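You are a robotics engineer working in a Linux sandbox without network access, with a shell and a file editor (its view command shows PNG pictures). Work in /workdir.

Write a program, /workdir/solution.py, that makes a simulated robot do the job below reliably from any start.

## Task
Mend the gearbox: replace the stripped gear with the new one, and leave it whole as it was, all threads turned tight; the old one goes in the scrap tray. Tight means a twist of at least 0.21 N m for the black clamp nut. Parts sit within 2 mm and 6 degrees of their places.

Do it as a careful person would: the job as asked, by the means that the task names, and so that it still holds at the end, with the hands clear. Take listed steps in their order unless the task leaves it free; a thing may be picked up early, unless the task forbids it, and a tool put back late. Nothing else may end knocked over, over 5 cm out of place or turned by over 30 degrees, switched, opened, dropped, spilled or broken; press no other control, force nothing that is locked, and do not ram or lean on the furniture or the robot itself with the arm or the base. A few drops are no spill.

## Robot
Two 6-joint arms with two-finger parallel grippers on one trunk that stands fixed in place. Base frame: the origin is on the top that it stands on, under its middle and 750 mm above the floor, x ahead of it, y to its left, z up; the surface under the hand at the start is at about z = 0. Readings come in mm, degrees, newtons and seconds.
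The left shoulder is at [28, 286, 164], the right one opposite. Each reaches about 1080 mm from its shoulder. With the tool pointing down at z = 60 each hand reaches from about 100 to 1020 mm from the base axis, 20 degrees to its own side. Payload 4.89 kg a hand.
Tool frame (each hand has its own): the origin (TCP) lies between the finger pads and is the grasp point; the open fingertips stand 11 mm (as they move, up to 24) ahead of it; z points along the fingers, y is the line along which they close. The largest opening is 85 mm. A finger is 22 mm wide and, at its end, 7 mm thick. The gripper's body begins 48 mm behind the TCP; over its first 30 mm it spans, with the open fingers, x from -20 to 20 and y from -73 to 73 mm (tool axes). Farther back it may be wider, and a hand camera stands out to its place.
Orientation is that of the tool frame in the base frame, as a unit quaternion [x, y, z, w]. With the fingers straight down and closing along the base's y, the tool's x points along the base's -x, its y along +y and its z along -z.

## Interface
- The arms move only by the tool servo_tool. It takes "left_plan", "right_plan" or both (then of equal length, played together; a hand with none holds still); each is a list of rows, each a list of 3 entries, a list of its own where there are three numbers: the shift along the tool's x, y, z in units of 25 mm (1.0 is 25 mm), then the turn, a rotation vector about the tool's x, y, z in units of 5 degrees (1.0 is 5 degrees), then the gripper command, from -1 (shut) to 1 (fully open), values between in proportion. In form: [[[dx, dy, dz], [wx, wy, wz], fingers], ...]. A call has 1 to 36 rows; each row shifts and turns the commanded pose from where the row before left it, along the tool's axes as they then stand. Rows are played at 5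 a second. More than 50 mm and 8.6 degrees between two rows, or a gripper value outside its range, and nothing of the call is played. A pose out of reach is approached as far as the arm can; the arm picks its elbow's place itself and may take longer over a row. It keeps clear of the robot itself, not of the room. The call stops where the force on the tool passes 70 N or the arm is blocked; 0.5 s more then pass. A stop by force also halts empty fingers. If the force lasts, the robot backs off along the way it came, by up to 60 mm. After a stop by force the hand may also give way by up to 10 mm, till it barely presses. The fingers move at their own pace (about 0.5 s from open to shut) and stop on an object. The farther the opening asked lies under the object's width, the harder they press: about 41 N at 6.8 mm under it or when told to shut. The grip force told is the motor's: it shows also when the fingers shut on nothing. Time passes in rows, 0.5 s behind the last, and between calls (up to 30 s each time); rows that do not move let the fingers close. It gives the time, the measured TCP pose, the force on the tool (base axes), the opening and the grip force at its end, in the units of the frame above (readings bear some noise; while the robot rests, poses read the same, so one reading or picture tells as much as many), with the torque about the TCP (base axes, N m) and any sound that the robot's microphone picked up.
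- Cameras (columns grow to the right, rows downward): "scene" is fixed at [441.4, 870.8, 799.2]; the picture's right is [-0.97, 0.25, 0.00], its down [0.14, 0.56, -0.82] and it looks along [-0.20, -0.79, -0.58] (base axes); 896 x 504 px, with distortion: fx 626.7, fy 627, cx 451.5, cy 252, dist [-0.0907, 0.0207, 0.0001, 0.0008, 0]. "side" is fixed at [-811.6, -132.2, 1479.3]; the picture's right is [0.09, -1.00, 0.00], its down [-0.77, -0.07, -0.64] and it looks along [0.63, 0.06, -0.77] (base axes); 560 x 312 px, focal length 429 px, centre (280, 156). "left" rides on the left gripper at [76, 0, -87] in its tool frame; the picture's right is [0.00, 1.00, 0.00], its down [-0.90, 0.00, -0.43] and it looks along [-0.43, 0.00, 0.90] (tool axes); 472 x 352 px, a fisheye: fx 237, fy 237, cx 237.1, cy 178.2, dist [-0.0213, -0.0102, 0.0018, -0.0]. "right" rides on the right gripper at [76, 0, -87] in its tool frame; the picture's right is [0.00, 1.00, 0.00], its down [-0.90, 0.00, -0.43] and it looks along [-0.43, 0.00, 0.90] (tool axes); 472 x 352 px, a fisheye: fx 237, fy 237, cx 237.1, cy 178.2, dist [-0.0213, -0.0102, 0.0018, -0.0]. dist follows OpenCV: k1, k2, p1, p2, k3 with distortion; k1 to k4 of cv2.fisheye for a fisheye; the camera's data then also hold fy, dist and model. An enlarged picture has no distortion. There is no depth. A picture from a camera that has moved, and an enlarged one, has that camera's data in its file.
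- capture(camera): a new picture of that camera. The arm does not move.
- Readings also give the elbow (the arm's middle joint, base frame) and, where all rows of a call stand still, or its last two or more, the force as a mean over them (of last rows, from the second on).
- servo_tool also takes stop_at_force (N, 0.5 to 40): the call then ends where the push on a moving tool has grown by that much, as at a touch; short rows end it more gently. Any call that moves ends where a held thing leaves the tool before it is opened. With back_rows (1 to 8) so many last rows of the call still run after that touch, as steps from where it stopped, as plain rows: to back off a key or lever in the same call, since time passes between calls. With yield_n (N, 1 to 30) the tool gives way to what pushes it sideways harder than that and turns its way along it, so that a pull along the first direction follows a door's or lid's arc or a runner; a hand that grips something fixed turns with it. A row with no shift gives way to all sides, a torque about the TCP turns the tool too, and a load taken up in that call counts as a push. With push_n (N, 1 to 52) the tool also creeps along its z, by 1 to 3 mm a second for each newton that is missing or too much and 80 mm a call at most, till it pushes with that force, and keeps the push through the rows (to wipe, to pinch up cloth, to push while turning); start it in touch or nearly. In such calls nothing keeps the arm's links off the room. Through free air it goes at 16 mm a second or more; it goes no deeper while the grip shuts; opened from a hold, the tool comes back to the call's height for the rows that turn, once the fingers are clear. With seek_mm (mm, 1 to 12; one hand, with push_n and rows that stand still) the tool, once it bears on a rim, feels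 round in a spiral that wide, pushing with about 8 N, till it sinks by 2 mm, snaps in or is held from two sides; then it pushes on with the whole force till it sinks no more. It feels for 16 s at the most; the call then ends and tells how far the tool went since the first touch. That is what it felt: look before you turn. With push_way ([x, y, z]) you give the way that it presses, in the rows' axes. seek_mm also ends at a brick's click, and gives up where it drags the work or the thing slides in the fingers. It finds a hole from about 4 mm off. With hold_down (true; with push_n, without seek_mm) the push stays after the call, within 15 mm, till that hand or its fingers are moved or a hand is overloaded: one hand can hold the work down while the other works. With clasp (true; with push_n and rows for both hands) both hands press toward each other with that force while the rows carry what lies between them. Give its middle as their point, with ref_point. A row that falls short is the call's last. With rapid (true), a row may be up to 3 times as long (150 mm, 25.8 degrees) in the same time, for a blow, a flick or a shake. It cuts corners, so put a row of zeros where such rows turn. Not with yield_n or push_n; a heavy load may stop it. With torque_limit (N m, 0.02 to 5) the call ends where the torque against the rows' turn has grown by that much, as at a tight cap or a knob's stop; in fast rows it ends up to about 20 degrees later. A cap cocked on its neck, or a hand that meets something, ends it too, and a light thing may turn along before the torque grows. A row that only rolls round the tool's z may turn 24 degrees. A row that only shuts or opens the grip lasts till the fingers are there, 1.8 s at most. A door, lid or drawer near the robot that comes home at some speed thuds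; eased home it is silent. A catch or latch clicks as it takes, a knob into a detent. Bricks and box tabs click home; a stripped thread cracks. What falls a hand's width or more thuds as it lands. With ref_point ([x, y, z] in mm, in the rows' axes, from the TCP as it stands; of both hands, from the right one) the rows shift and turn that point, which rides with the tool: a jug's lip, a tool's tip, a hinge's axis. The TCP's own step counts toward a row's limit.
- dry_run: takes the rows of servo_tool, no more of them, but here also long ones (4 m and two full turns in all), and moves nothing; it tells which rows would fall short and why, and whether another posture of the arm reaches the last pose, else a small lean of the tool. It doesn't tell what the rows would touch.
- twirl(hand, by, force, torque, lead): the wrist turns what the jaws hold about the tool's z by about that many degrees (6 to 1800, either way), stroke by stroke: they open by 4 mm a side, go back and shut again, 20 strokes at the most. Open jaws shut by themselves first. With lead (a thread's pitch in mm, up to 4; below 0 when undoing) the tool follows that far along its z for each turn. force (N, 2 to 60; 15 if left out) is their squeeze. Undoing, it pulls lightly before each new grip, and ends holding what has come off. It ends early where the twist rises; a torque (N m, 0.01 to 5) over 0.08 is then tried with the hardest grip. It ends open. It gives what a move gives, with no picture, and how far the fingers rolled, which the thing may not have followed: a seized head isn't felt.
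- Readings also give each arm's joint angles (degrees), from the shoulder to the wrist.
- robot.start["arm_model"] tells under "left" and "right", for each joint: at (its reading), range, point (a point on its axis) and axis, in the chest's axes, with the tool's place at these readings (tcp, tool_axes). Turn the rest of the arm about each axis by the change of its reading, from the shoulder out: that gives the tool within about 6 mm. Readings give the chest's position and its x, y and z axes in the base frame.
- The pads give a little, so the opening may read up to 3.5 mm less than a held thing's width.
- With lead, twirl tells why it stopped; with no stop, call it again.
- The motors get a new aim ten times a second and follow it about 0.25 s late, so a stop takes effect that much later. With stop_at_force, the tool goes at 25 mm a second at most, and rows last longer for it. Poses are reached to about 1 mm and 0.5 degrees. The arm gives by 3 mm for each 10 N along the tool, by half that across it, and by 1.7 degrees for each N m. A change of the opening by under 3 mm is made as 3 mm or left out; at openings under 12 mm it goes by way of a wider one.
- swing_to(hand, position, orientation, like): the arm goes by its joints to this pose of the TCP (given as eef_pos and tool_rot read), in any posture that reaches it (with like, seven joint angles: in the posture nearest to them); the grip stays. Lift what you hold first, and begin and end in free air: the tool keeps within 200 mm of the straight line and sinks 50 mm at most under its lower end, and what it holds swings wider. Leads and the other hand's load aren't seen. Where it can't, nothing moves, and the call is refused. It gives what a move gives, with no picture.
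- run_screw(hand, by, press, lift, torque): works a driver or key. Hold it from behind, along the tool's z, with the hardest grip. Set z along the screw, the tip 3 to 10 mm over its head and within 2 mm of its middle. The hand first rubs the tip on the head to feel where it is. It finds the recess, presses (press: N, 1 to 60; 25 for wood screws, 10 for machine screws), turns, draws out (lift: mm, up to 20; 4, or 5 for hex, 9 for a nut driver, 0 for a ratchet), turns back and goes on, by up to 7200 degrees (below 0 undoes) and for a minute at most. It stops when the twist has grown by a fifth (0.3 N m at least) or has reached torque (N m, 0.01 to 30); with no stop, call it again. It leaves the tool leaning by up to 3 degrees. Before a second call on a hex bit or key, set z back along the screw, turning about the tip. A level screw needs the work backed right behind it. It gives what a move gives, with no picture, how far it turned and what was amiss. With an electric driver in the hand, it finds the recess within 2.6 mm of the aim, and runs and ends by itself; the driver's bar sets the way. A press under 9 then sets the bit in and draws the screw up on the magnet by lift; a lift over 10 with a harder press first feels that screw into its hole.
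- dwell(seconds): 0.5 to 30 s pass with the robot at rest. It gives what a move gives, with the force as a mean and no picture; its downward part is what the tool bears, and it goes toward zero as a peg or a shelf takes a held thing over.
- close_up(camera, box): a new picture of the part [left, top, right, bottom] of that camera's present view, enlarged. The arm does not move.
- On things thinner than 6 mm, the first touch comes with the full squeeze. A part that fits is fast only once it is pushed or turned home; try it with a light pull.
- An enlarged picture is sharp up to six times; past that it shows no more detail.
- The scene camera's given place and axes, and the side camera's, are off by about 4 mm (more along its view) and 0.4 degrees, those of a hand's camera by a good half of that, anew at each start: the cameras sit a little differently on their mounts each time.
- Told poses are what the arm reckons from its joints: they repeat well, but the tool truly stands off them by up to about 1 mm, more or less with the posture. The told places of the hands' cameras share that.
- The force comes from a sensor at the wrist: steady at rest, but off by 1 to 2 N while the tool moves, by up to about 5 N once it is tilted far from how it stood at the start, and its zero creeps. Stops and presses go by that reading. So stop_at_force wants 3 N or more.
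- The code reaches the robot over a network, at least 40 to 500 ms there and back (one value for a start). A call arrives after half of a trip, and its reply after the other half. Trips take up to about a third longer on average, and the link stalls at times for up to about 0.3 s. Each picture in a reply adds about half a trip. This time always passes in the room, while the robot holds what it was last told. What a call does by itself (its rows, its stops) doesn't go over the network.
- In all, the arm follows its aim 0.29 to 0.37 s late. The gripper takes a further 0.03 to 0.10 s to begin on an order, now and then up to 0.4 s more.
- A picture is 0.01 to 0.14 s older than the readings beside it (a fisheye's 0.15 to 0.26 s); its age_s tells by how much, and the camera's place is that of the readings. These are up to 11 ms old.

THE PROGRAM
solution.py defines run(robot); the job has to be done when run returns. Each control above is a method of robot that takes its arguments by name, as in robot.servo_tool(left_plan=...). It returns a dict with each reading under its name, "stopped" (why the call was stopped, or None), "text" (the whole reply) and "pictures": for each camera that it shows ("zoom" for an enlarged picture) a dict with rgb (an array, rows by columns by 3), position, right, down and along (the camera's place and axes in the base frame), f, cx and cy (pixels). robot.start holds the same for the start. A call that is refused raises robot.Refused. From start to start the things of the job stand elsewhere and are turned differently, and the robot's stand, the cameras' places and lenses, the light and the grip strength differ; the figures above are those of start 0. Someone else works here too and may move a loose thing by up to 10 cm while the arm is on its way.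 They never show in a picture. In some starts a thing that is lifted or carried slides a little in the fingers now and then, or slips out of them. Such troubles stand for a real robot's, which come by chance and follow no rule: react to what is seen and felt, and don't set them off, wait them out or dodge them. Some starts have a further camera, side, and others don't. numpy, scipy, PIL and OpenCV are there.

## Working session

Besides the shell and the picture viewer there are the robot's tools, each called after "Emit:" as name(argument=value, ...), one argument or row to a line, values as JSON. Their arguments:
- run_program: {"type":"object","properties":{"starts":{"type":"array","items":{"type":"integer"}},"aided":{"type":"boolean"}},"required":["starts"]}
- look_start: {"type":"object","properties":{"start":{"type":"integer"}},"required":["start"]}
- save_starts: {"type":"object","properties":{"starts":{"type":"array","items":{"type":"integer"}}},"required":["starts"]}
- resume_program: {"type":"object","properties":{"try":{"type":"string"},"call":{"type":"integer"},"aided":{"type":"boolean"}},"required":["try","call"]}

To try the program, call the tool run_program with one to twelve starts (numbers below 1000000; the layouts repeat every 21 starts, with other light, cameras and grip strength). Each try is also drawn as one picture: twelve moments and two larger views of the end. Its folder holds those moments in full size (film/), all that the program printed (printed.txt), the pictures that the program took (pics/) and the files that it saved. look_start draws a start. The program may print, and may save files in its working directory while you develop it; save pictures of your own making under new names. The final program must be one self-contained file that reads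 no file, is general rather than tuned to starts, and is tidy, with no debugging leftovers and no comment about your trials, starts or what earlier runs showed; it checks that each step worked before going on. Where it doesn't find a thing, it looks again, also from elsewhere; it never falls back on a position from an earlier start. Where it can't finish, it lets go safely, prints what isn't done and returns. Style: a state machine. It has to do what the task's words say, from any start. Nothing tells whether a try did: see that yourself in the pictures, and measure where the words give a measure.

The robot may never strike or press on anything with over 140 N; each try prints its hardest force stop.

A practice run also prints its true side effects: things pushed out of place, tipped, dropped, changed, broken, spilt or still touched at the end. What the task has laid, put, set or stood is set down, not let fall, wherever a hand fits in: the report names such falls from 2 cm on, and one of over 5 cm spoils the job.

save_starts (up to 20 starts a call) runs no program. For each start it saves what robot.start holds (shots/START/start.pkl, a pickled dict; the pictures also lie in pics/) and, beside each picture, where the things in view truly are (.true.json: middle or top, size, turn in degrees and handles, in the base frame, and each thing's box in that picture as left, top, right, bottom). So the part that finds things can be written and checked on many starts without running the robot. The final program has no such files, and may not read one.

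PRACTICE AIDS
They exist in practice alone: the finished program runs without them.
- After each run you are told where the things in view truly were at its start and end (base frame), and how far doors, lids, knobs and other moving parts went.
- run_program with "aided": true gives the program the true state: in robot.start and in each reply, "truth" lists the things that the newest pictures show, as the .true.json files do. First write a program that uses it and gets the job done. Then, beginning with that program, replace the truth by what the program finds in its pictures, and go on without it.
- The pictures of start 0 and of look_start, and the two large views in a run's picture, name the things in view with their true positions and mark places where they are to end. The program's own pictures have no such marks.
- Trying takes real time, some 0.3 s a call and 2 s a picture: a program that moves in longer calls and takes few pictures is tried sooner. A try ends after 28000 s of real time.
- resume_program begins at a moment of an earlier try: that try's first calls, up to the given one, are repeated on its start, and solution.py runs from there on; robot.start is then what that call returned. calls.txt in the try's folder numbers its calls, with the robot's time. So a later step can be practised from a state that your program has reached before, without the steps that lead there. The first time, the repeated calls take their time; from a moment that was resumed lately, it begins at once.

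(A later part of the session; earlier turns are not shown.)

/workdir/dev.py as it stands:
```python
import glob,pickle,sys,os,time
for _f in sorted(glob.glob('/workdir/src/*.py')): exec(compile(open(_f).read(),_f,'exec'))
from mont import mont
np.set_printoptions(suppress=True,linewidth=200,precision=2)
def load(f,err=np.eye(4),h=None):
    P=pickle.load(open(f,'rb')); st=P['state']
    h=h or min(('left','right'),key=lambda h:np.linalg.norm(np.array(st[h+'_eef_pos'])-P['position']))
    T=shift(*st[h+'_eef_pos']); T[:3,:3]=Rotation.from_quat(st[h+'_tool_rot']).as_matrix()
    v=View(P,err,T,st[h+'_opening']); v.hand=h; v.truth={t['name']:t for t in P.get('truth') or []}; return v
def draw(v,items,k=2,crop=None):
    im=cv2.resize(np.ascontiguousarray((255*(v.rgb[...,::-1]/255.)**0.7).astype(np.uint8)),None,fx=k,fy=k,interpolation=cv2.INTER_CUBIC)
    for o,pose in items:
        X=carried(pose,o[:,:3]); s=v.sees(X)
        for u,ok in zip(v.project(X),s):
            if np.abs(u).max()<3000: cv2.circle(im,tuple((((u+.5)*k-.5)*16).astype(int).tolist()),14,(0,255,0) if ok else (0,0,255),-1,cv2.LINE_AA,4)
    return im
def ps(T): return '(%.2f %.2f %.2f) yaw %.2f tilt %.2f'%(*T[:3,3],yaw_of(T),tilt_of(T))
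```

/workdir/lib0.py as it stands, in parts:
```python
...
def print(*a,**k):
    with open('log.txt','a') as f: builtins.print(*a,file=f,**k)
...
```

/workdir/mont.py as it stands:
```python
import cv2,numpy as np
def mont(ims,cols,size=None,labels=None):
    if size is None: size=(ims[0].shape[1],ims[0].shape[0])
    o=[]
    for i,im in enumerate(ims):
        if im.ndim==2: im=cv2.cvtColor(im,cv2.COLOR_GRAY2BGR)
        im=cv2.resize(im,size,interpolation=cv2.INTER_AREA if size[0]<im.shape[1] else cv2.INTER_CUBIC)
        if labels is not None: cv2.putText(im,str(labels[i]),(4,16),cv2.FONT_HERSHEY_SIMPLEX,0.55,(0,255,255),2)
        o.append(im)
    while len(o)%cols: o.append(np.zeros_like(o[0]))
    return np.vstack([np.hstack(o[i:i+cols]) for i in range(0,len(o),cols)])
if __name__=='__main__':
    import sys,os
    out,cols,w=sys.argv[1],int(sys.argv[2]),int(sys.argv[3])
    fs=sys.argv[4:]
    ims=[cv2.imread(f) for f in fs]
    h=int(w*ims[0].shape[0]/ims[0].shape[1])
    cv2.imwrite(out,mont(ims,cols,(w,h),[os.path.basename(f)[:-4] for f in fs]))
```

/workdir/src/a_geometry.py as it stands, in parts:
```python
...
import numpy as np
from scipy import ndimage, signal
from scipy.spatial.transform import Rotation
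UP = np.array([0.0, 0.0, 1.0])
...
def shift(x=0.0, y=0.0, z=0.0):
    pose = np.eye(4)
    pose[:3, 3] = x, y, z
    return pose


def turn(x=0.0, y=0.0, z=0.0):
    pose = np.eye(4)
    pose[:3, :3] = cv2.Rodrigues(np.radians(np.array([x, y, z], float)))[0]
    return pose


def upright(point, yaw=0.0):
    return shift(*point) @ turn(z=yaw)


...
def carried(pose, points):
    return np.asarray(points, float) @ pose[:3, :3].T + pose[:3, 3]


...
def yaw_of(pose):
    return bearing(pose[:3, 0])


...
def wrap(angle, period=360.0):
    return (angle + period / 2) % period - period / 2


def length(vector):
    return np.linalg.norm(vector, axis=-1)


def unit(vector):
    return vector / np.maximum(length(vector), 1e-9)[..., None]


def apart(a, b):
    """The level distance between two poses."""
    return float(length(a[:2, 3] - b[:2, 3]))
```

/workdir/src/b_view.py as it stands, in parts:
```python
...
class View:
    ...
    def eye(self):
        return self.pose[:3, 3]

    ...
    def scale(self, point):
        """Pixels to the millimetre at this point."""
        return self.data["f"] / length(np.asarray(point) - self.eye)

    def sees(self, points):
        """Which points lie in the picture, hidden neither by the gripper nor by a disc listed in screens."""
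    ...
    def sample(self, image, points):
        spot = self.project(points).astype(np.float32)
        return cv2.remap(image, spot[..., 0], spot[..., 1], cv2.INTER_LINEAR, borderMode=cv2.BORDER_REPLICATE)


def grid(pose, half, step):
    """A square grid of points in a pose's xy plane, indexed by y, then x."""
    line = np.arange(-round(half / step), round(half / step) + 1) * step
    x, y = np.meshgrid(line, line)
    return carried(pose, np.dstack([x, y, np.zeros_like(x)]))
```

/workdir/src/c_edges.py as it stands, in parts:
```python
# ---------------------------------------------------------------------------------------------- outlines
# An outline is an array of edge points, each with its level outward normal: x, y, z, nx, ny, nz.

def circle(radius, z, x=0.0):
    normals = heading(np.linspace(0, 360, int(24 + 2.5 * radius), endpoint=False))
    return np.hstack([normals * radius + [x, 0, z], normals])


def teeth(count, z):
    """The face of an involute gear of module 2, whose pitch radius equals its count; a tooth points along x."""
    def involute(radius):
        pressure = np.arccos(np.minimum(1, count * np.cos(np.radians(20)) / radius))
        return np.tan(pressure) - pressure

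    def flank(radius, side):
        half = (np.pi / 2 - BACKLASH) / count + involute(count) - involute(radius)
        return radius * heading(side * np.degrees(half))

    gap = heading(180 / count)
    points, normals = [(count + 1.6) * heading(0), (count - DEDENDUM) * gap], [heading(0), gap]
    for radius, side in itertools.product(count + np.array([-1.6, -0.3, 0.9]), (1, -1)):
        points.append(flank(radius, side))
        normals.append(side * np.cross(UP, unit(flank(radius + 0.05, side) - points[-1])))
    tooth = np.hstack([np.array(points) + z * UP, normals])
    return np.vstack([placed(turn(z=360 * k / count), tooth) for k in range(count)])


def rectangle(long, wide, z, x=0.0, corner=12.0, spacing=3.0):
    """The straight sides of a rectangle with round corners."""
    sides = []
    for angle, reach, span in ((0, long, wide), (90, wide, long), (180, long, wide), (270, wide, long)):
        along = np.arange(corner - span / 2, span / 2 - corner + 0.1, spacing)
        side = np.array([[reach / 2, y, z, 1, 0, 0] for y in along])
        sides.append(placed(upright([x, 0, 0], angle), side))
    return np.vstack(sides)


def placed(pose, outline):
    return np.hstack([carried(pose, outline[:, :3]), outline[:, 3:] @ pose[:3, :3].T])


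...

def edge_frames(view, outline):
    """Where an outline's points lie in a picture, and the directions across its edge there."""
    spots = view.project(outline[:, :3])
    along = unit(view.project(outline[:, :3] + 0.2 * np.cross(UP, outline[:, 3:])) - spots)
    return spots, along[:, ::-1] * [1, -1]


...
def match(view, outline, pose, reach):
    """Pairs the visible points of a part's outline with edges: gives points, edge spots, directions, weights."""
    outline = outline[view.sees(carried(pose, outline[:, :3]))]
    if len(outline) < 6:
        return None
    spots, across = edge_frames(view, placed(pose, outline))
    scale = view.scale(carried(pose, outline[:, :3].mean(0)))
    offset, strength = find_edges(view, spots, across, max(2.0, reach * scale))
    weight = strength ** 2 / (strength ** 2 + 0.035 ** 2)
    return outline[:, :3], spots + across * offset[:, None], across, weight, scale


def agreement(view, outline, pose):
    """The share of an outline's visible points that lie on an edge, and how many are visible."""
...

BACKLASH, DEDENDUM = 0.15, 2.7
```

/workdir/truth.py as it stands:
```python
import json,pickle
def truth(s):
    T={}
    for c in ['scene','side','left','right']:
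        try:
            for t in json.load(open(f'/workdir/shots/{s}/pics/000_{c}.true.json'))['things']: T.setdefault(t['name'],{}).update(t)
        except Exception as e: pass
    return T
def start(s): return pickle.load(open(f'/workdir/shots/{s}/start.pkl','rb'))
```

View /workdir/v/a.jpg

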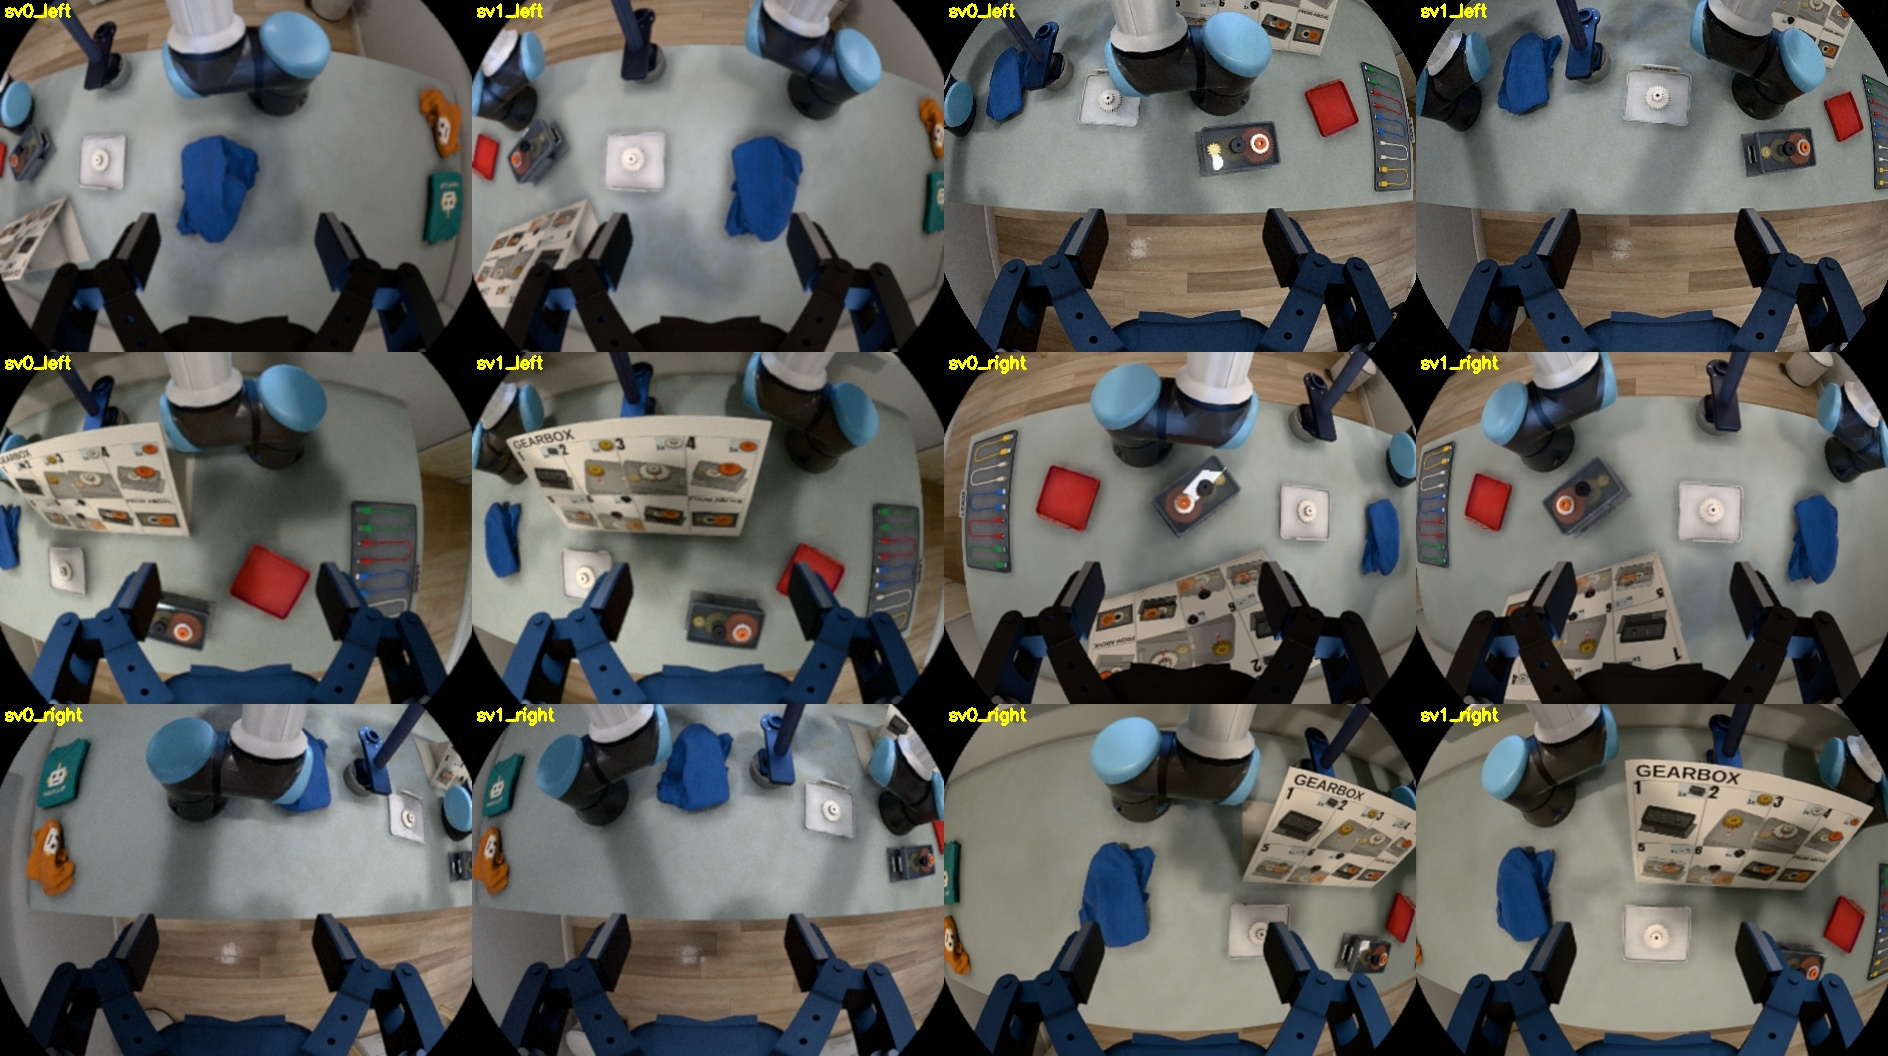

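View /workdir/v/b.jpg

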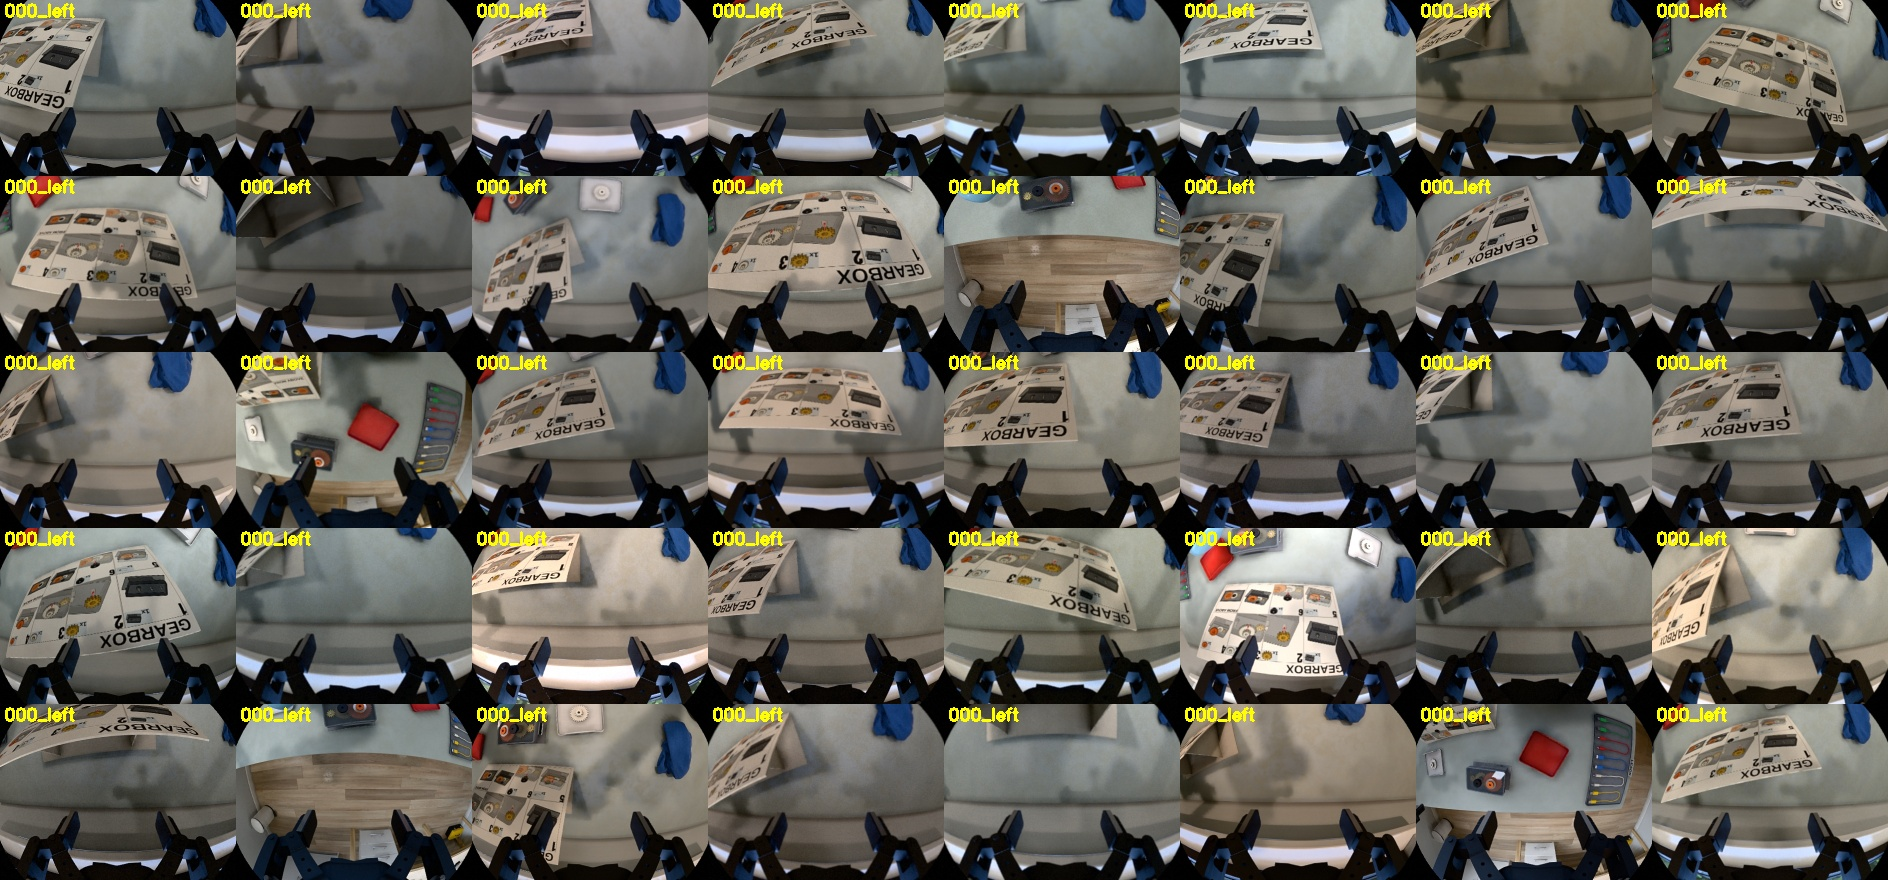

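```bash
cd /workdir && cat > t5.py <<'EOF'
from dev import *
def table_mask(view):
    tone = cv2.GaussianBlur(view.tone,(0,0),0.9)
    light = tone.mean(2); tint = cv2.GaussianBlur(tone - light[...,None],(0,0),1.0)
    def slope(im): 
        g=np.hypot(cv2.Sobel(im,-1,1,0),cv2.Sobel(im,-1,0,1))/8
        return g if g.ndim==2 else length(g)
    rough = np.hypot(slope(light), 3*slope(tint))
    smooth = (rough<0.028) & (view.rgb.max(2)>25)
    smooth = ndimage.binary_opening(smooth, iterations=3)
    lab,n = ndimage.label(smooth)
    sizes=np.bincount(lab.ravel()); sizes[0]=0
    main=lab==sizes.argmax()
    ref=np.median(tint[main],0); lref=np.median(light[main])
    like=(length(tint-ref)<0.13)&(light>lref-0.75)
    lab,n = ndimage.label(ndimage.binary_opening(smooth&like, iterations=3))
    sizes=np.bincount(lab.ravel()); sizes[0]=0
    return (sizes>5000)[lab], rough
ims=[]
for s in (0,1,7,10,12,17):
    for n in ('sv0_left','sv1_left','sv0_right','sv1_right'):
        v=load(f'runs/008_start{s}/{n}.pkl'); m,r=table_mask(v)
        im=v.rgb[...,::-1].copy(); im[m]=(im[m]*[0.6,1,0.6]).astype(np.uint8)+np.uint8([0,30,0]); ims.append(im)
cv2.imwrite('v/a.jpg',mont(ims,6,(315,235)))
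EOF
python3 t5.py
```

```text
(no output)
```

View /workdir/v/a.jpg

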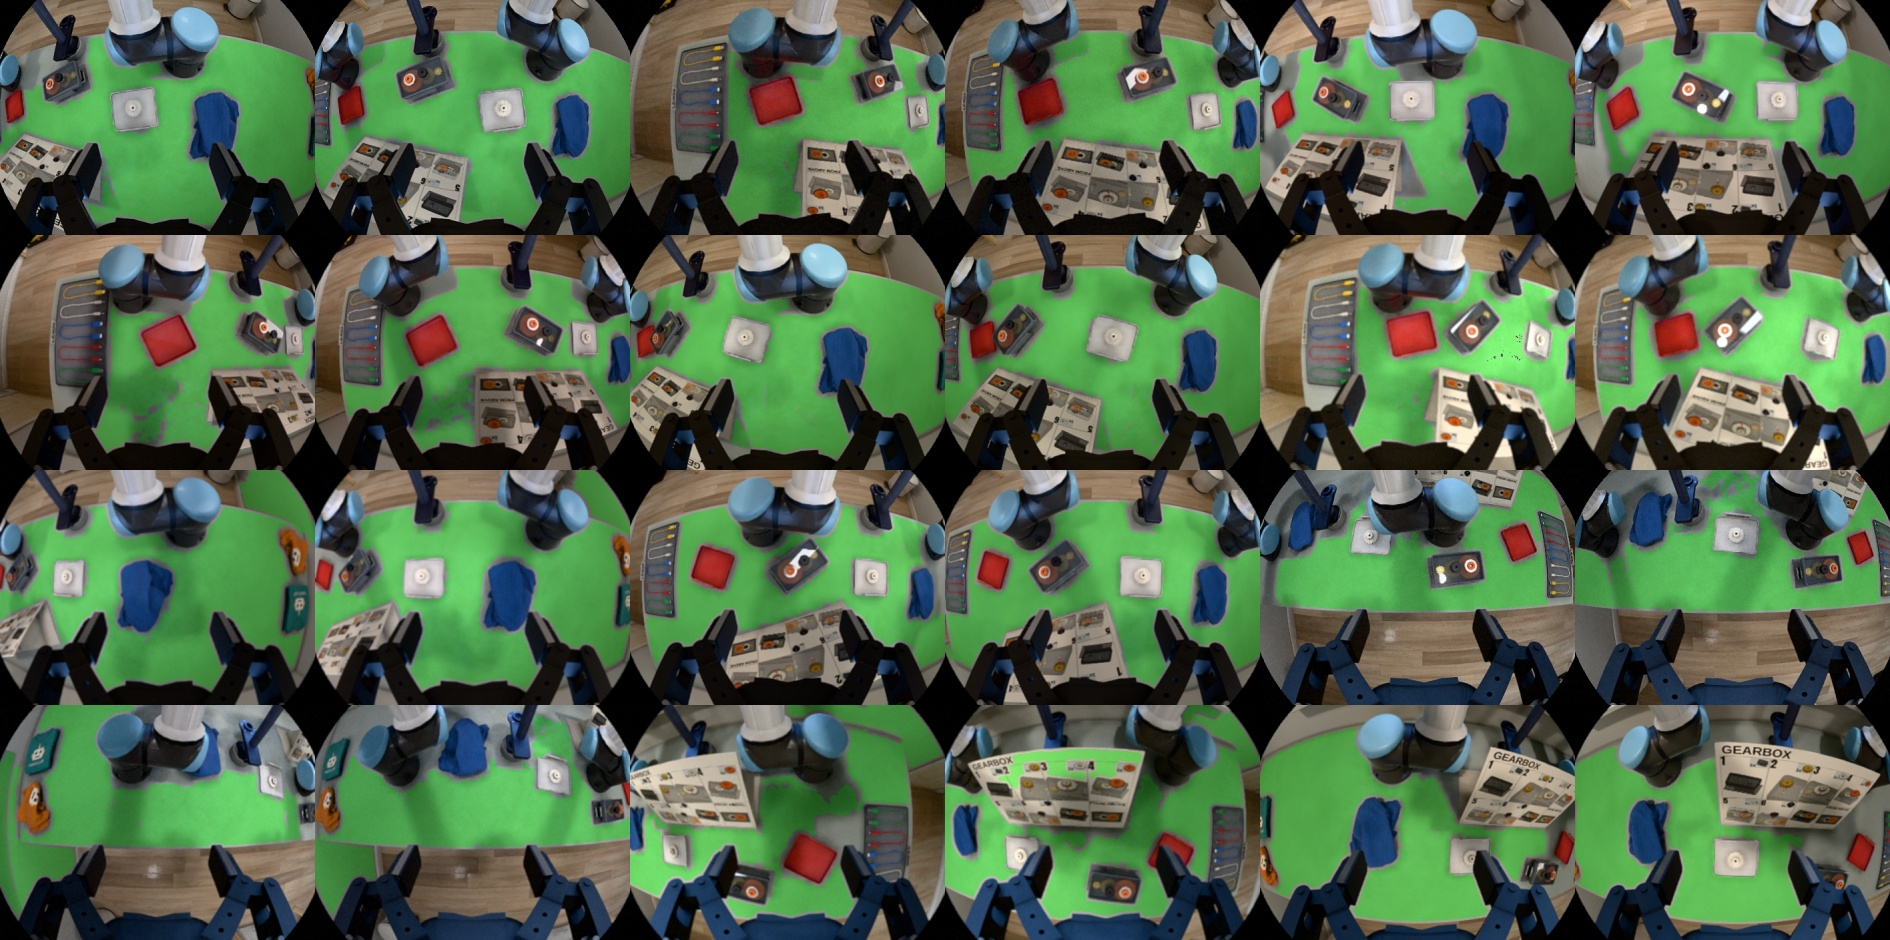

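```bash
cd /workdir && python3 mont.py v/a.jpg 4 472 runs/004_start2/nz0.png runs/005_start2/{nut_tz,c0z,c3z}.png runs/006_start2/{cov_tz,o1z,o2z,o3z,s1z,s3z}.png runs/009_start2/e0z.png runs/010_start2/n1z.png; cat t3b.py | head -40
```

```text
from dev import *
from scipy.optimize import least_squares
R3,R4,R5,R6,R9=['runs/00%d_start2/'%i for i in (3,4,5,6,9)]
N,O,Pn=(203.2,36.1),(217.3,-9.6),(191.3,74.4); N5,O5,P5=(202,35),(216.8,-10.8),(189.7,73.2)
S=[R6+'s1z',R6+'s2z']; C=[R5+'c0z',R5+'c1z',R5+'c2z']; NZ=[R4+'nz0',R4+'nz1',R4+'nz2',R3+'box_z2',R3+'box2_z']
F=[('wheel',-28,(*N,62),S+[R6+'o2z']),('small',-12,(*N,74.5),S+[R6+'o1z']),('pinion',-12,(*Pn,64),S+[R9+'e0z',R6+'o2z']),
('stud',2.2,(*N,87),S+[R6+'o1z']),('outshaft',3,(*O,88),S+[R9+'mesh3',R9+'mesh6']),('pinshaft',3,(*Pn,65),S+[R9+'e0z']),('collar',9,(*O,65),S+[R9+'mesh3']),
('orange5',-36,(*O5,73),C+[R5+'c3z']),('hubbore5',4.1,(*O5,98),C),('hub5',11.8,(*O5,98),C),('boss5',18.6,(*O5,92),C),('small5',-12,(*N5,74.5),C+[R5+'c1s']),('stud5',2.2,(*N5,87),C+[R5+'c1s']),
('nutbore',3.2,(*N,106),NZ),('nut',14.5,(*N,106),NZ),('wheel4',-28,(*N,62),NZ),('pinion4',-12,(*Pn,64),[NZ[1],NZ[3]]),('orange4',-36,(*O,73),[NZ[0],NZ[4],R3+'box_z']),('hubbore4',4.1,(*O,98),[NZ[0],NZ[1],NZ[4]]),
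('orangeT',-36,(310.2,110.7,8),[R6+'o3z'])]
shape=lambda r:teeth(-r,0) if r<0 else circle(r,0)
obs=[];x0=[0]*7
for i,(n,r,c,fs) in enumerate(F):
    o=shape(r); yaw=0
    for f in fs:
        v=load(f+'.pkl'); best=(0,None)
        for dx,dy in itertools.product((-1.5,0,1.5),repeat=2):
            for y in ([0] if r>0 else np.arange(3)*120/-r):
                p=fit([v],o,upright(np.add(c,[dx,dy,0]),y-73),(2,2,0,0,0,5*(r<0))); a=agreement(v,o,p)[0]
                if a>best[0]: best=(a,p)
        if best[0]<0.45: print('skip',n,f,best[0]); continue
        p=fit([v],o,best[1],(2,2,2,0,0,5*(r<0)),(.5,.4))
        if r<0:
            if not any(q[0]==i for q in obs): yaw=yaw_of(p)
            p=upright(p[:3,3],yaw+wrap(yaw_of(p)-yaw,360/-r))
        obs.append((i,v,match(v,o,p,.4)))
    x0+=[*c,yaw if r<0 else r]
def res(x,sep=False):
    out=[]
    for i,v,(pts,found,ac,w,sc) in obs:
        q=x[7+4*i:11+4*i]; r=F[i][1]
        X=carried(upright(q[:3],q[3]),pts) if r<0 else carried(upright(q[:3],-73),pts*q[3]/r)
        out.append(((v.pixels(carried(inverse(v.told@nudge(x[:6])),X))+x[6]-found)*ac).sum(1)*np.sqrt(w))
    return out if sep else np.concatenate(out+[x[:3]/2,x[3:6]/.2,[30*(x[7+4*8+2]-98)]])
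r=least_squares(res,x0,loss='cauchy',f_scale=.4); x=r.x
print('mount',x[:7])
for i,f in enumerate(F): print(f[0],x[7+4*i:11+4*i],[round(float(np.median(np.abs(e))),2) for e,q in zip(res(x,True),obs) if q[0]==i])
pickle.dump(nudge(x[:6]),open('mount2.pkl','wb'))
```

View /workdir/v/a.jpg

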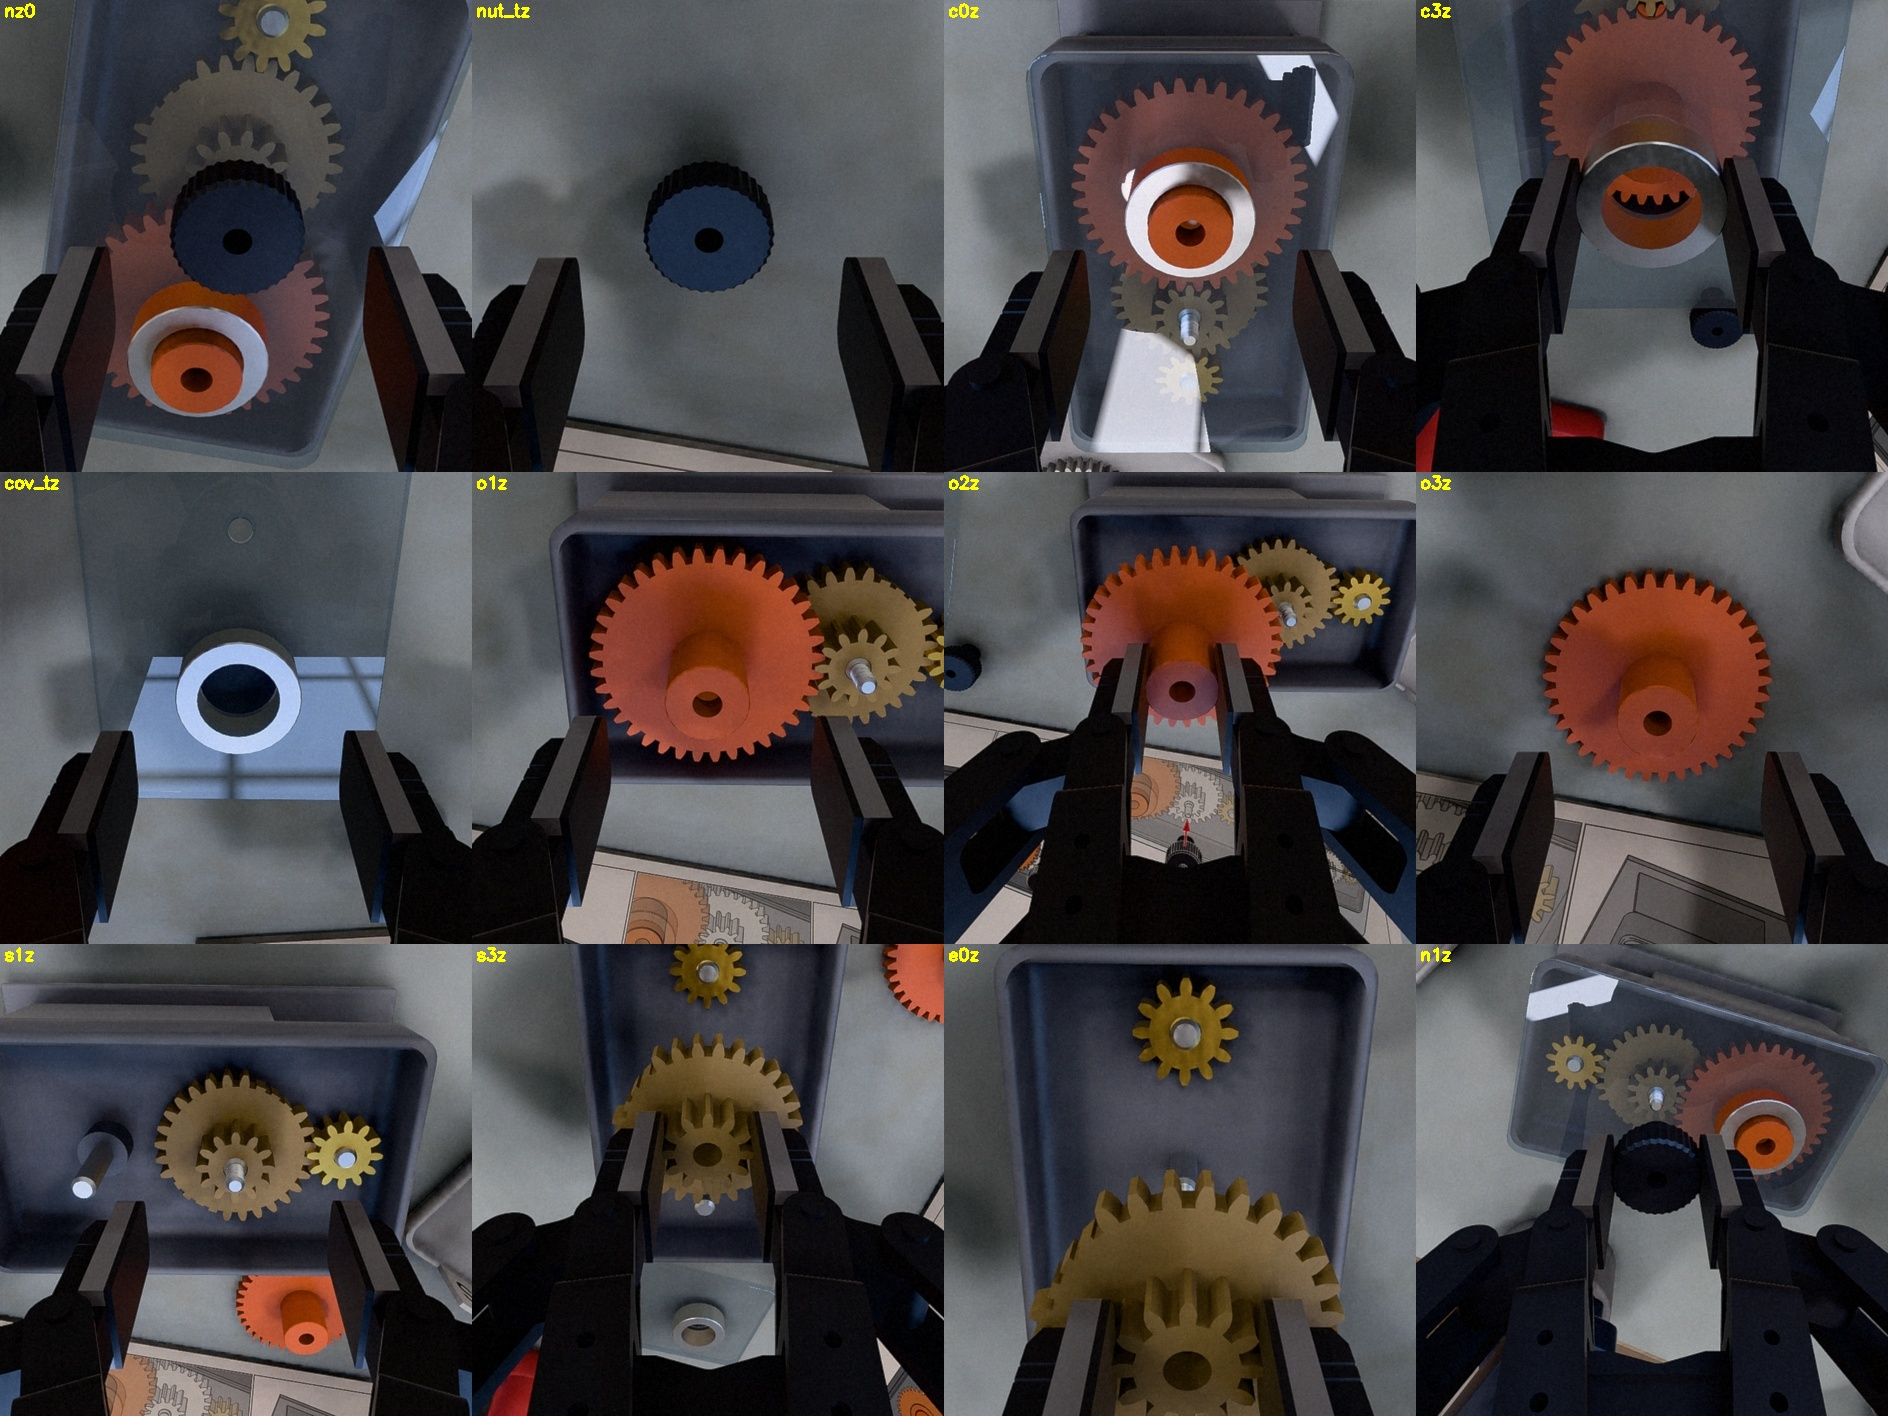

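```bash
cd /workdir && python3 - <<'EOF'
import re
s=open('src/b_view.py').read()
i=s.index('def grid(')
s=s[:i]+'''def grid(centre, half, step):
    """A level grid of points that reaches half (one length, or one each for x and y) from its centre."""
    counts = np.round(np.broadcast_to(half, 2) / step)
    x, y = np.meshgrid(*(np.arange(-count, count + 1) * step for count in counts), indexing="ij")
    return np.dstack([x, y, np.zeros_like(x)]) + centre


'''
open('src/b_view.py','w').write(s)
s=open('src/a_geometry.py').read().replace('from scipy import ndimage, signal','from scipy import fft, ndimage')
open('src/a_geometry.py','w').write(s)
s=open('src/c_edges.py').read()
s=s.replace('''# An outline is an array of edge points, each with its level outward normal: x, y, z, nx, ny, nz.
''','''# An outline is an array of edge points: x, y, z, the level outward normal, and 1 for the lower edge of a wall,
# which shows only from the side that the wall faces.

BACKLASH, DEDENDUM = 0.15, 2.7

''')
s=s[:s.rindex('BACKLASH, DEDENDUM')]
s=s.replace('''def circle(radius, z, x=0.0):''','''def edges(points, normals):
    return np.column_stack([points, normals, np.zeros(len(points))])


def lower(outline):
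    return outline + np.eye(7)[6]


def circle(radius, z, x=0.0):''')
s=s.replace("return np.hstack([normals * radius + [x, 0, z], normals])","return edges(normals * radius + [x, 0, z], normals)")
s=s.replace("tooth = np.hstack([np.array(points) + z * UP, normals])","tooth = edges(np.array(points) + z * UP, normals)")
s=s.replace("[[reach / 2, y, z, 1, 0, 0] for y","[[reach / 2, y, z, 1, 0, 0, 0] for y")
s=s.replace("outline[:, 3:] @ pose[:3, :3].T])","outline[:, 3:6] @ pose[:3, :3].T, outline[:, 6:]])")
s=s.replace("np.cross(UP, outline[:, 3:])","np.cross(UP, outline[:, 3:6])")
s=s.replace('''def edge_frames(''','''def facing(view, outline):
    return (outline[:, 6] == 0) | ((unit(view.eye - outline[:, :3]) * outline[:, 3:6]).sum(1) > 0.05)


def edge_frames(''')
s=s.replace("outline = outline[view.sees(carried(pose, outline[:, :3]))]","outline = outline[view.sees(carried(pose, outline[:, :3])) & facing(view, placed(pose, outline))]")
s+='''def edge_field(views, points, step):
    """The views' edges on a level grid, as complex numbers: the size tells how clear, the angle twice which way."""
    total, count = 0, 0
    for view in views:
        cell = step * view.scale(points.mean((0, 1)))
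        tone = view.sample(cv2.GaussianBlur(view.tone, (0, 0), max(0.3, 0.5 * cell)), points)
        tone = cv2.GaussianBlur(tone, (0, 0), 0.7)
        slope = (cv2.Sobel(tone, -1, 0, 1) + 1j * cv2.Sobel(tone, -1, 1, 0)) / 8
        strongest = cv2.dilate((np.abs(slope) ** 2).sum(2), np.ones((3, 3)))
        seen = cv2.resize(view.sees(points[::4, ::4]).astype(np.float32), points.shape[1::-1])
        total, count = total + seen * (slope ** 2).sum(2) / (strongest + 0.025 ** 2), count + seen
    return total / np.maximum(count, min(len(views), 1.5))


def search(views, outline, guess, half, step, yaws, most=1):
    """Slides and turns an outline about a guessed pose; gives the best fitting places as (score, pose)."""
    turned = [placed(turn(z=yaw) @ shift(*-guess[:3, 3]) @ guess, outline) for yaw in yaws]
    turned = [shape[facing(views[0], placed(shift(*guess[:3, 3]), shape))] for shape in turned]
    margin = int(length(turned[0][:, :2]).max() / step) + 2
    points = grid(guess[:3, 3], np.add(half, margin * step), step)
    size = [fft.next_fast_len(n) for n in points.shape[:2]]
    layer = 2 * step
    levels = np.unique(np.round(np.vstack(turned)[:, 2] / layer))
    fields = [fft.fft2(edge_field(views, points + level * layer * UP, step), size) for level in levels]
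    inside = np.s_[margin:points.shape[0] - margin, margin:points.shape[1] - margin]
    best, best_yaw = np.full(points[inside].shape[:2], -1.0), np.zeros(points[inside].shape[:2])
    for yaw, shape in zip(yaws, turned):
        spectrum = 0
        for level, level_field in zip(levels, fields):
            part = shape[np.round(shape[:, 2] / layer) == level]
            stamp = np.zeros(size, np.complex64)
            np.add.at(stamp, tuple(np.round(part[:, :2].T / step).astype(int)), (part[:, 3] + 1j * part[:, 4]) ** 2)
            spectrum = spectrum + level_field * fft.fft2(stamp).conj()
        score = fft.ifft2(spectrum).real[inside] / len(shape)
        best_yaw[score > best] = yaw
        best = np.maximum(best, score)
    peaks = np.argwhere(best == ndimage.maximum_filter(best, margin))
    peaks = sorted(map(tuple, peaks), key=lambda peak: -best[peak])[:most]
    return [(best[peak], upright(points[inside][peak], best_yaw[peak]) @ shift(*-guess[:3, 3]) @ guess)
            for peak in peaks]


'''
open('src/c_edges.py','w').write(s)
EOF
cat > t6.py <<'EOF'
from dev import *
from truth import truth
BOX=np.vstack([rectangle(155,91,78,spacing=5),circle(18.9,92,32),circle(12,95,32),circle(15,104,-16),circle(36.5,74,32),circle(12.5,64,-56)])
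for s in (0,1,4,7,10,11,12,13,15,17):
    V=[load(f'runs/008_start{s}/{n}.pkl') for n in ('sv0_left','sv1_left','sv0_right','sv1_right')]
    T=truth(s); [T.update(v.truth) for v in V]; t=time.time()
    r=search(V,BOX,shift(310,0,0),(280,800),3,np.arange(0,360,4),3)
    c=T['gearbox case']
    print(s,'%.1fs'%(time.time()-t),[(round(a,2),round(apart(p,shift(*c['centre']))),round(wrap(yaw_of(p)-c['yaw']))) for a,p in r])
    for z in (14,20,26):
        r=search(V,rectangle(150,130,z),shift(310,0,0),(280,800),3,np.arange(0,180,3),4)
        print('     ',z,[(round(a,2),round(apart(p,shift(*T['gears scrap']['top']))),round(wrap(yaw_of(p)-T['gears scrap']['yaw'],180)),round(apart(p,shift(*T['new gear']['centre'])))) for a,p in r])
EOF
python3 t6.py | sed 's/np.float64//g'
```

```text
0 2.9s [((0.41), 4, 0), ((0.27), 70, -180), ((0.22), 667, -20)]
      14 [((0.64), 4, 1, 623), ((0.51), 617, -11, 9), ((0.51), 388, 73, 994), ((0.46), 372, 73, 980)]
      20 [((0.62), 1, 1, 623), ((0.55), 611, -11, 14), ((0.47), 370, -17, 977), ((0.44), 365, 73, 974)]
      26 [((0.62), 1, 1, 623), ((0.5), 608, -11, 17), ((0.47), 363, -17, 971), ((0.4), 358, 73, 968)]
1 2.4s [((0.55), 2, 0), ((0.35), 66, 176), ((0.22), 667, 24)]
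      14 [((0.72), 2, 1, 608), ((0.58), 592, -23, 15), ((0.46), 376, -26, 978), ((0.45), 402, -26, 982)]
      20 [((0.78), 1, 1, 605), ((0.53), 604, -26, 5), ((0.44), 398, -26, 978), ((0.44), 370, -26, 972)]
      26 [((0.67), 4, 1, 602), ((0.48), 367, 64, 969), ((0.47), 601, -23, 7), ((0.45), 291, -26, 889)]
4 2.5s [((0.47), 2, -1), ((0.21), 644, -53), ((0.21), 610, -57)]
      14 [((0.67), 2, -1, 626), ((0.54), 613, -19, 14), ((0.45), 374, -25, 981), ((0.41), 342, -25, 955)]
      20 [((0.66), 3, -1, 623), ((0.48), 623, -19, 10), ((0.43), 360, -25, 965), ((0.42), 316, -25, 937)]
      26 [((0.62), 3, -1, 623), ((0.47), 324, -25, 937), ((0.46), 616, -19, 12), ((0.44), 356, -25, 962)]
7 2.5s [((0.45), 5, -1), ((0.27), 74, 171), ((0.23), 494, -49)]
      14 [((0.58), 4, 0, 545), ((0.52), 522, -27, 21), ((0.5), 392, -12, 918), ((0.46), 379, -12, 911)]
      20 [((0.57), 4, 0, 545), ((0.47), 534, -27, 15), ((0.46), 370, -12, 902), ((0.44), 386, -9, 912)]
      26 [((0.58), 7, 0, 542), ((0.46), 525, -27, 21), ((0.42), 388, 78, 915), ((0.41), 376, 78, 908)]
10 2.8s [((0.42), 3, -2), ((0.17), 257, -58), ((0.16), 507, 146)]
      14 [((0.68), 5, -1, 590), ((0.49), 590, 17, 5), ((0.3), 891, 32, 302), ((0.29), 232, 41, 426)]
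      20 [((0.68), 4, -1, 584), ((0.45), 587, 20, 10), ((0.3), 876, 35, 288), ((0.29), 234, 44, 424)]
      26 [((0.67), 7, 2, 581), ((0.4), 587, 17, 10), ((0.31), 896, 38, 308), ((0.29), 290, 56, 303)]
11 2.8s [((0.54), 3, -1), ((0.23), 533, -73), ((0.21), 503, -73)]
      14 [((0.71), 5, 1, 567), ((0.52), 358, 4, 908), ((0.51), 558, -5, 9), ((0.45), 349, 1, 906)]
      20 [((0.69), 4, 1, 564), ((0.55), 555, -5, 12), ((0.48), 352, 4, 902), ((0.44), 349, 4, 902)]
      26 [((0.65), 4, -2, 564), ((0.49), 552, -5, 15), ((0.49), 349, 4, 899), ((0.39), 351, -86, 905)]
12 2.7s [((0.47), 3, 3), ((0.32), 67, 179), ((0.22), 1239, 91)]
      14 [((0.85), 11, -1, 585), ((0.42), 578, -28, 8), ((0.36), 1227, -22, 686), ((0.32), 342, -13, 276)]
      20 [((0.83), 7, -1, 582), ((0.35), 584, -31, 12), ((0.35), 1224, -22, 684), ((0.34), 344, -13, 273)]
      26 [((0.74), 6, -1, 576), ((0.35), 587, -28, 12), ((0.34), 203, -22, 664), ((0.33), 1554, -22, 983)]
13 2.7s [((0.41), 1, 1), ((0.27), 63, 177), ((0.17), 254, -143)]
      14 [((0.73), 2, -1, 538), ((0.48), 539, 26, 12), ((0.3), 499, 20, 257), ((0.27), 917, -40, 382)]
      20 [((0.71), 5, -1, 532), ((0.43), 542, 29, 13), ((0.29), 497, 17, 254), ((0.26), 914, -37, 379)]
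      26 [((0.67), 8, -1, 529), ((0.42), 545, 29, 14), ((0.27), 495, 23, 255), ((0.27), 908, -40, 373)]
15 2.5s [((0.44), 2, 0), ((0.29), 63, 176), ((0.2), 584, -32)]
      14 [((0.79), 4, 0, 500), ((0.5), 493, -6, 7), ((0.42), 399, -21, 868), ((0.36), 384, -18, 873)]
      20 [((0.74), 1, 0, 500), ((0.5), 487, -9, 16), ((0.42), 406, -21, 876), ((0.36), 236, 9, 285)]
      26 [((0.68), 1, 0, 500), ((0.5), 499, -9, 7), ((0.44), 400, -21, 870), ((0.4), 381, 69, 879)]
17 2.7s [((0.46), 3, 1), ((0.2), 537, 9), ((0.2), 513, 13)]
      14 [((0.71), 1, 1, 557), ((0.48), 554, 25, 6), ((0.41), 359, 28, 903), ((0.41), 242, 19, 346)]
      20 [((0.66), 12, 1, 545), ((0.45), 551, 25, 10), ((0.41), 354, 28, 897), ((0.34), 335, 28, 890)]
      26 [((0.61), 5, 1, 551), ((0.44), 356, -62, 900), ((0.41), 545, 25, 14), ((0.38), 281, -62, 820)]
```

```bash
cd /workdir && cat > t6.py <<'EOF'
from dev import *
from truth import truth
NEW=np.vstack([circle(29,6),circle(13,17),circle(4.1,19)])
G=np.vstack([placed(turn(z=180/28),teeth(28,8)),teeth(12,20.2),circle(4.1,20.2)])
ims=[]
for s in (0,1,4,7,10,11,12,13,15,17):
    V=[load(f'runs/008_start{s}/{n}.pkl') for n in ('sv0_left','sv1_left','sv0_right','sv1_right')]
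    T=truth(s); [T.update(v.truth) for v in V]; t=time.time()
    r=search(V,NEW,shift(310,0,4),(280,800),2,[0],4)
    c=T['new gear']
    print(s,'%.1fs'%(time.time()-t),[(round(a,2),round(apart(p,shift(*c['centre'])))) for a,p in r])
    z=load(f'runs/008_start{s}/z_new.pkl'); t=time.time()
    r=search([z],G,r[0][1],12,0.5,np.arange(0,90,1.5),2)
    p=fit([z],G,r[0][1],(1,1,0,0,0,2))
    print('    %.1fs'%(time.time()-t),[(round(a,2),round(apart(p,shift(*c['centre'])),1),round(wrap(yaw_of(p)-c['yaw'],90),1)) for a,p in r],agreement(z,G,p),z.scale(p[:3,3]))
    ims.append(draw(z,[(G,p)],1))
cv2.imwrite('v/a.jpg',mont(ims[:8],4))
EOF
python3 t6.py | sed 's/np.float64//g'
```

```text
0 1.1s [((0.34), 3), ((0.28), 1001), ((0.25), 993), ((0.24), 998)]
    0.1s [((0.56), 2.1, 0.5)] (0.7436606884002686, 354) 2.7756442279561533
1 1.2s [((0.27), 998), ((0.26), 9), ((0.24), 1001), ((0.23), 867)]
    0.1s [((0.0), 1010.8, -1.0), ((0.0), 1010.3, -1.0)] (0.0, 0) 1.365030591104158
4 1.2s [((0.28), 2), ((0.28), 990), ((0.26), 982), ((0.24), 1011)]
    0.1s [((0.71), 1.6, -0.5)] (0.8507301807403564, 354) 2.6356032185761826
7 1.2s [((0.28), 939), ((0.26), 5), ((0.21), 913), ((0.21), 947)]
    0.1s [((0.0), 952.6, 16.0), ((0.0), 952.1, 16.0)] (0.0, 0) 1.4507896577436565
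10 1.2s [((0.26), 5), ((0.18), 232), ((0.18), 441), ((0.17), 543)]
    0.1s [((0.68), 3.5, 0.0)] (0.8693387508392334, 354) 2.6542585484711383
11 1.2s [((0.29), 931), ((0.29), 1), ((0.23), 906), ((0.22), 925)]
    0.1s [((0.0), 944.3, 9.0), ((0.0), 943.8, 9.0)] (0.0, 0) 1.4396910554837425
12 1.1s [((0.3), 3), ((0.2), 956), ((0.2), 548), ((0.17), 287)]
    0.1s [((0.65), 4.9, 0.0)] (0.8725079298019409, 354) 2.463399365769537
13 1.1s [((0.28), 2), ((0.19), 246), ((0.19), 466), ((0.18), 346)]
    0.1s [((0.61), 3.6, 12.5)] (0.6389501094818115, 354) 2.8595489289451144
15 1.2s [((0.25), 905), ((0.25), 912), ((0.25), 6), ((0.22), 900)]
    0.1s [((0.0), 918.3, -14.0), ((0.0), 917.8, -14.0)] (0.0, 0) 1.495342514314534
17 1.1s [((0.23), 5), ((0.21), 939), ((0.2), 294), ((0.19), 400)]
    0.1s [((0.51), 6.8, 0.5)] (0.5966355204582214, 354) 2.7482446382950734
```

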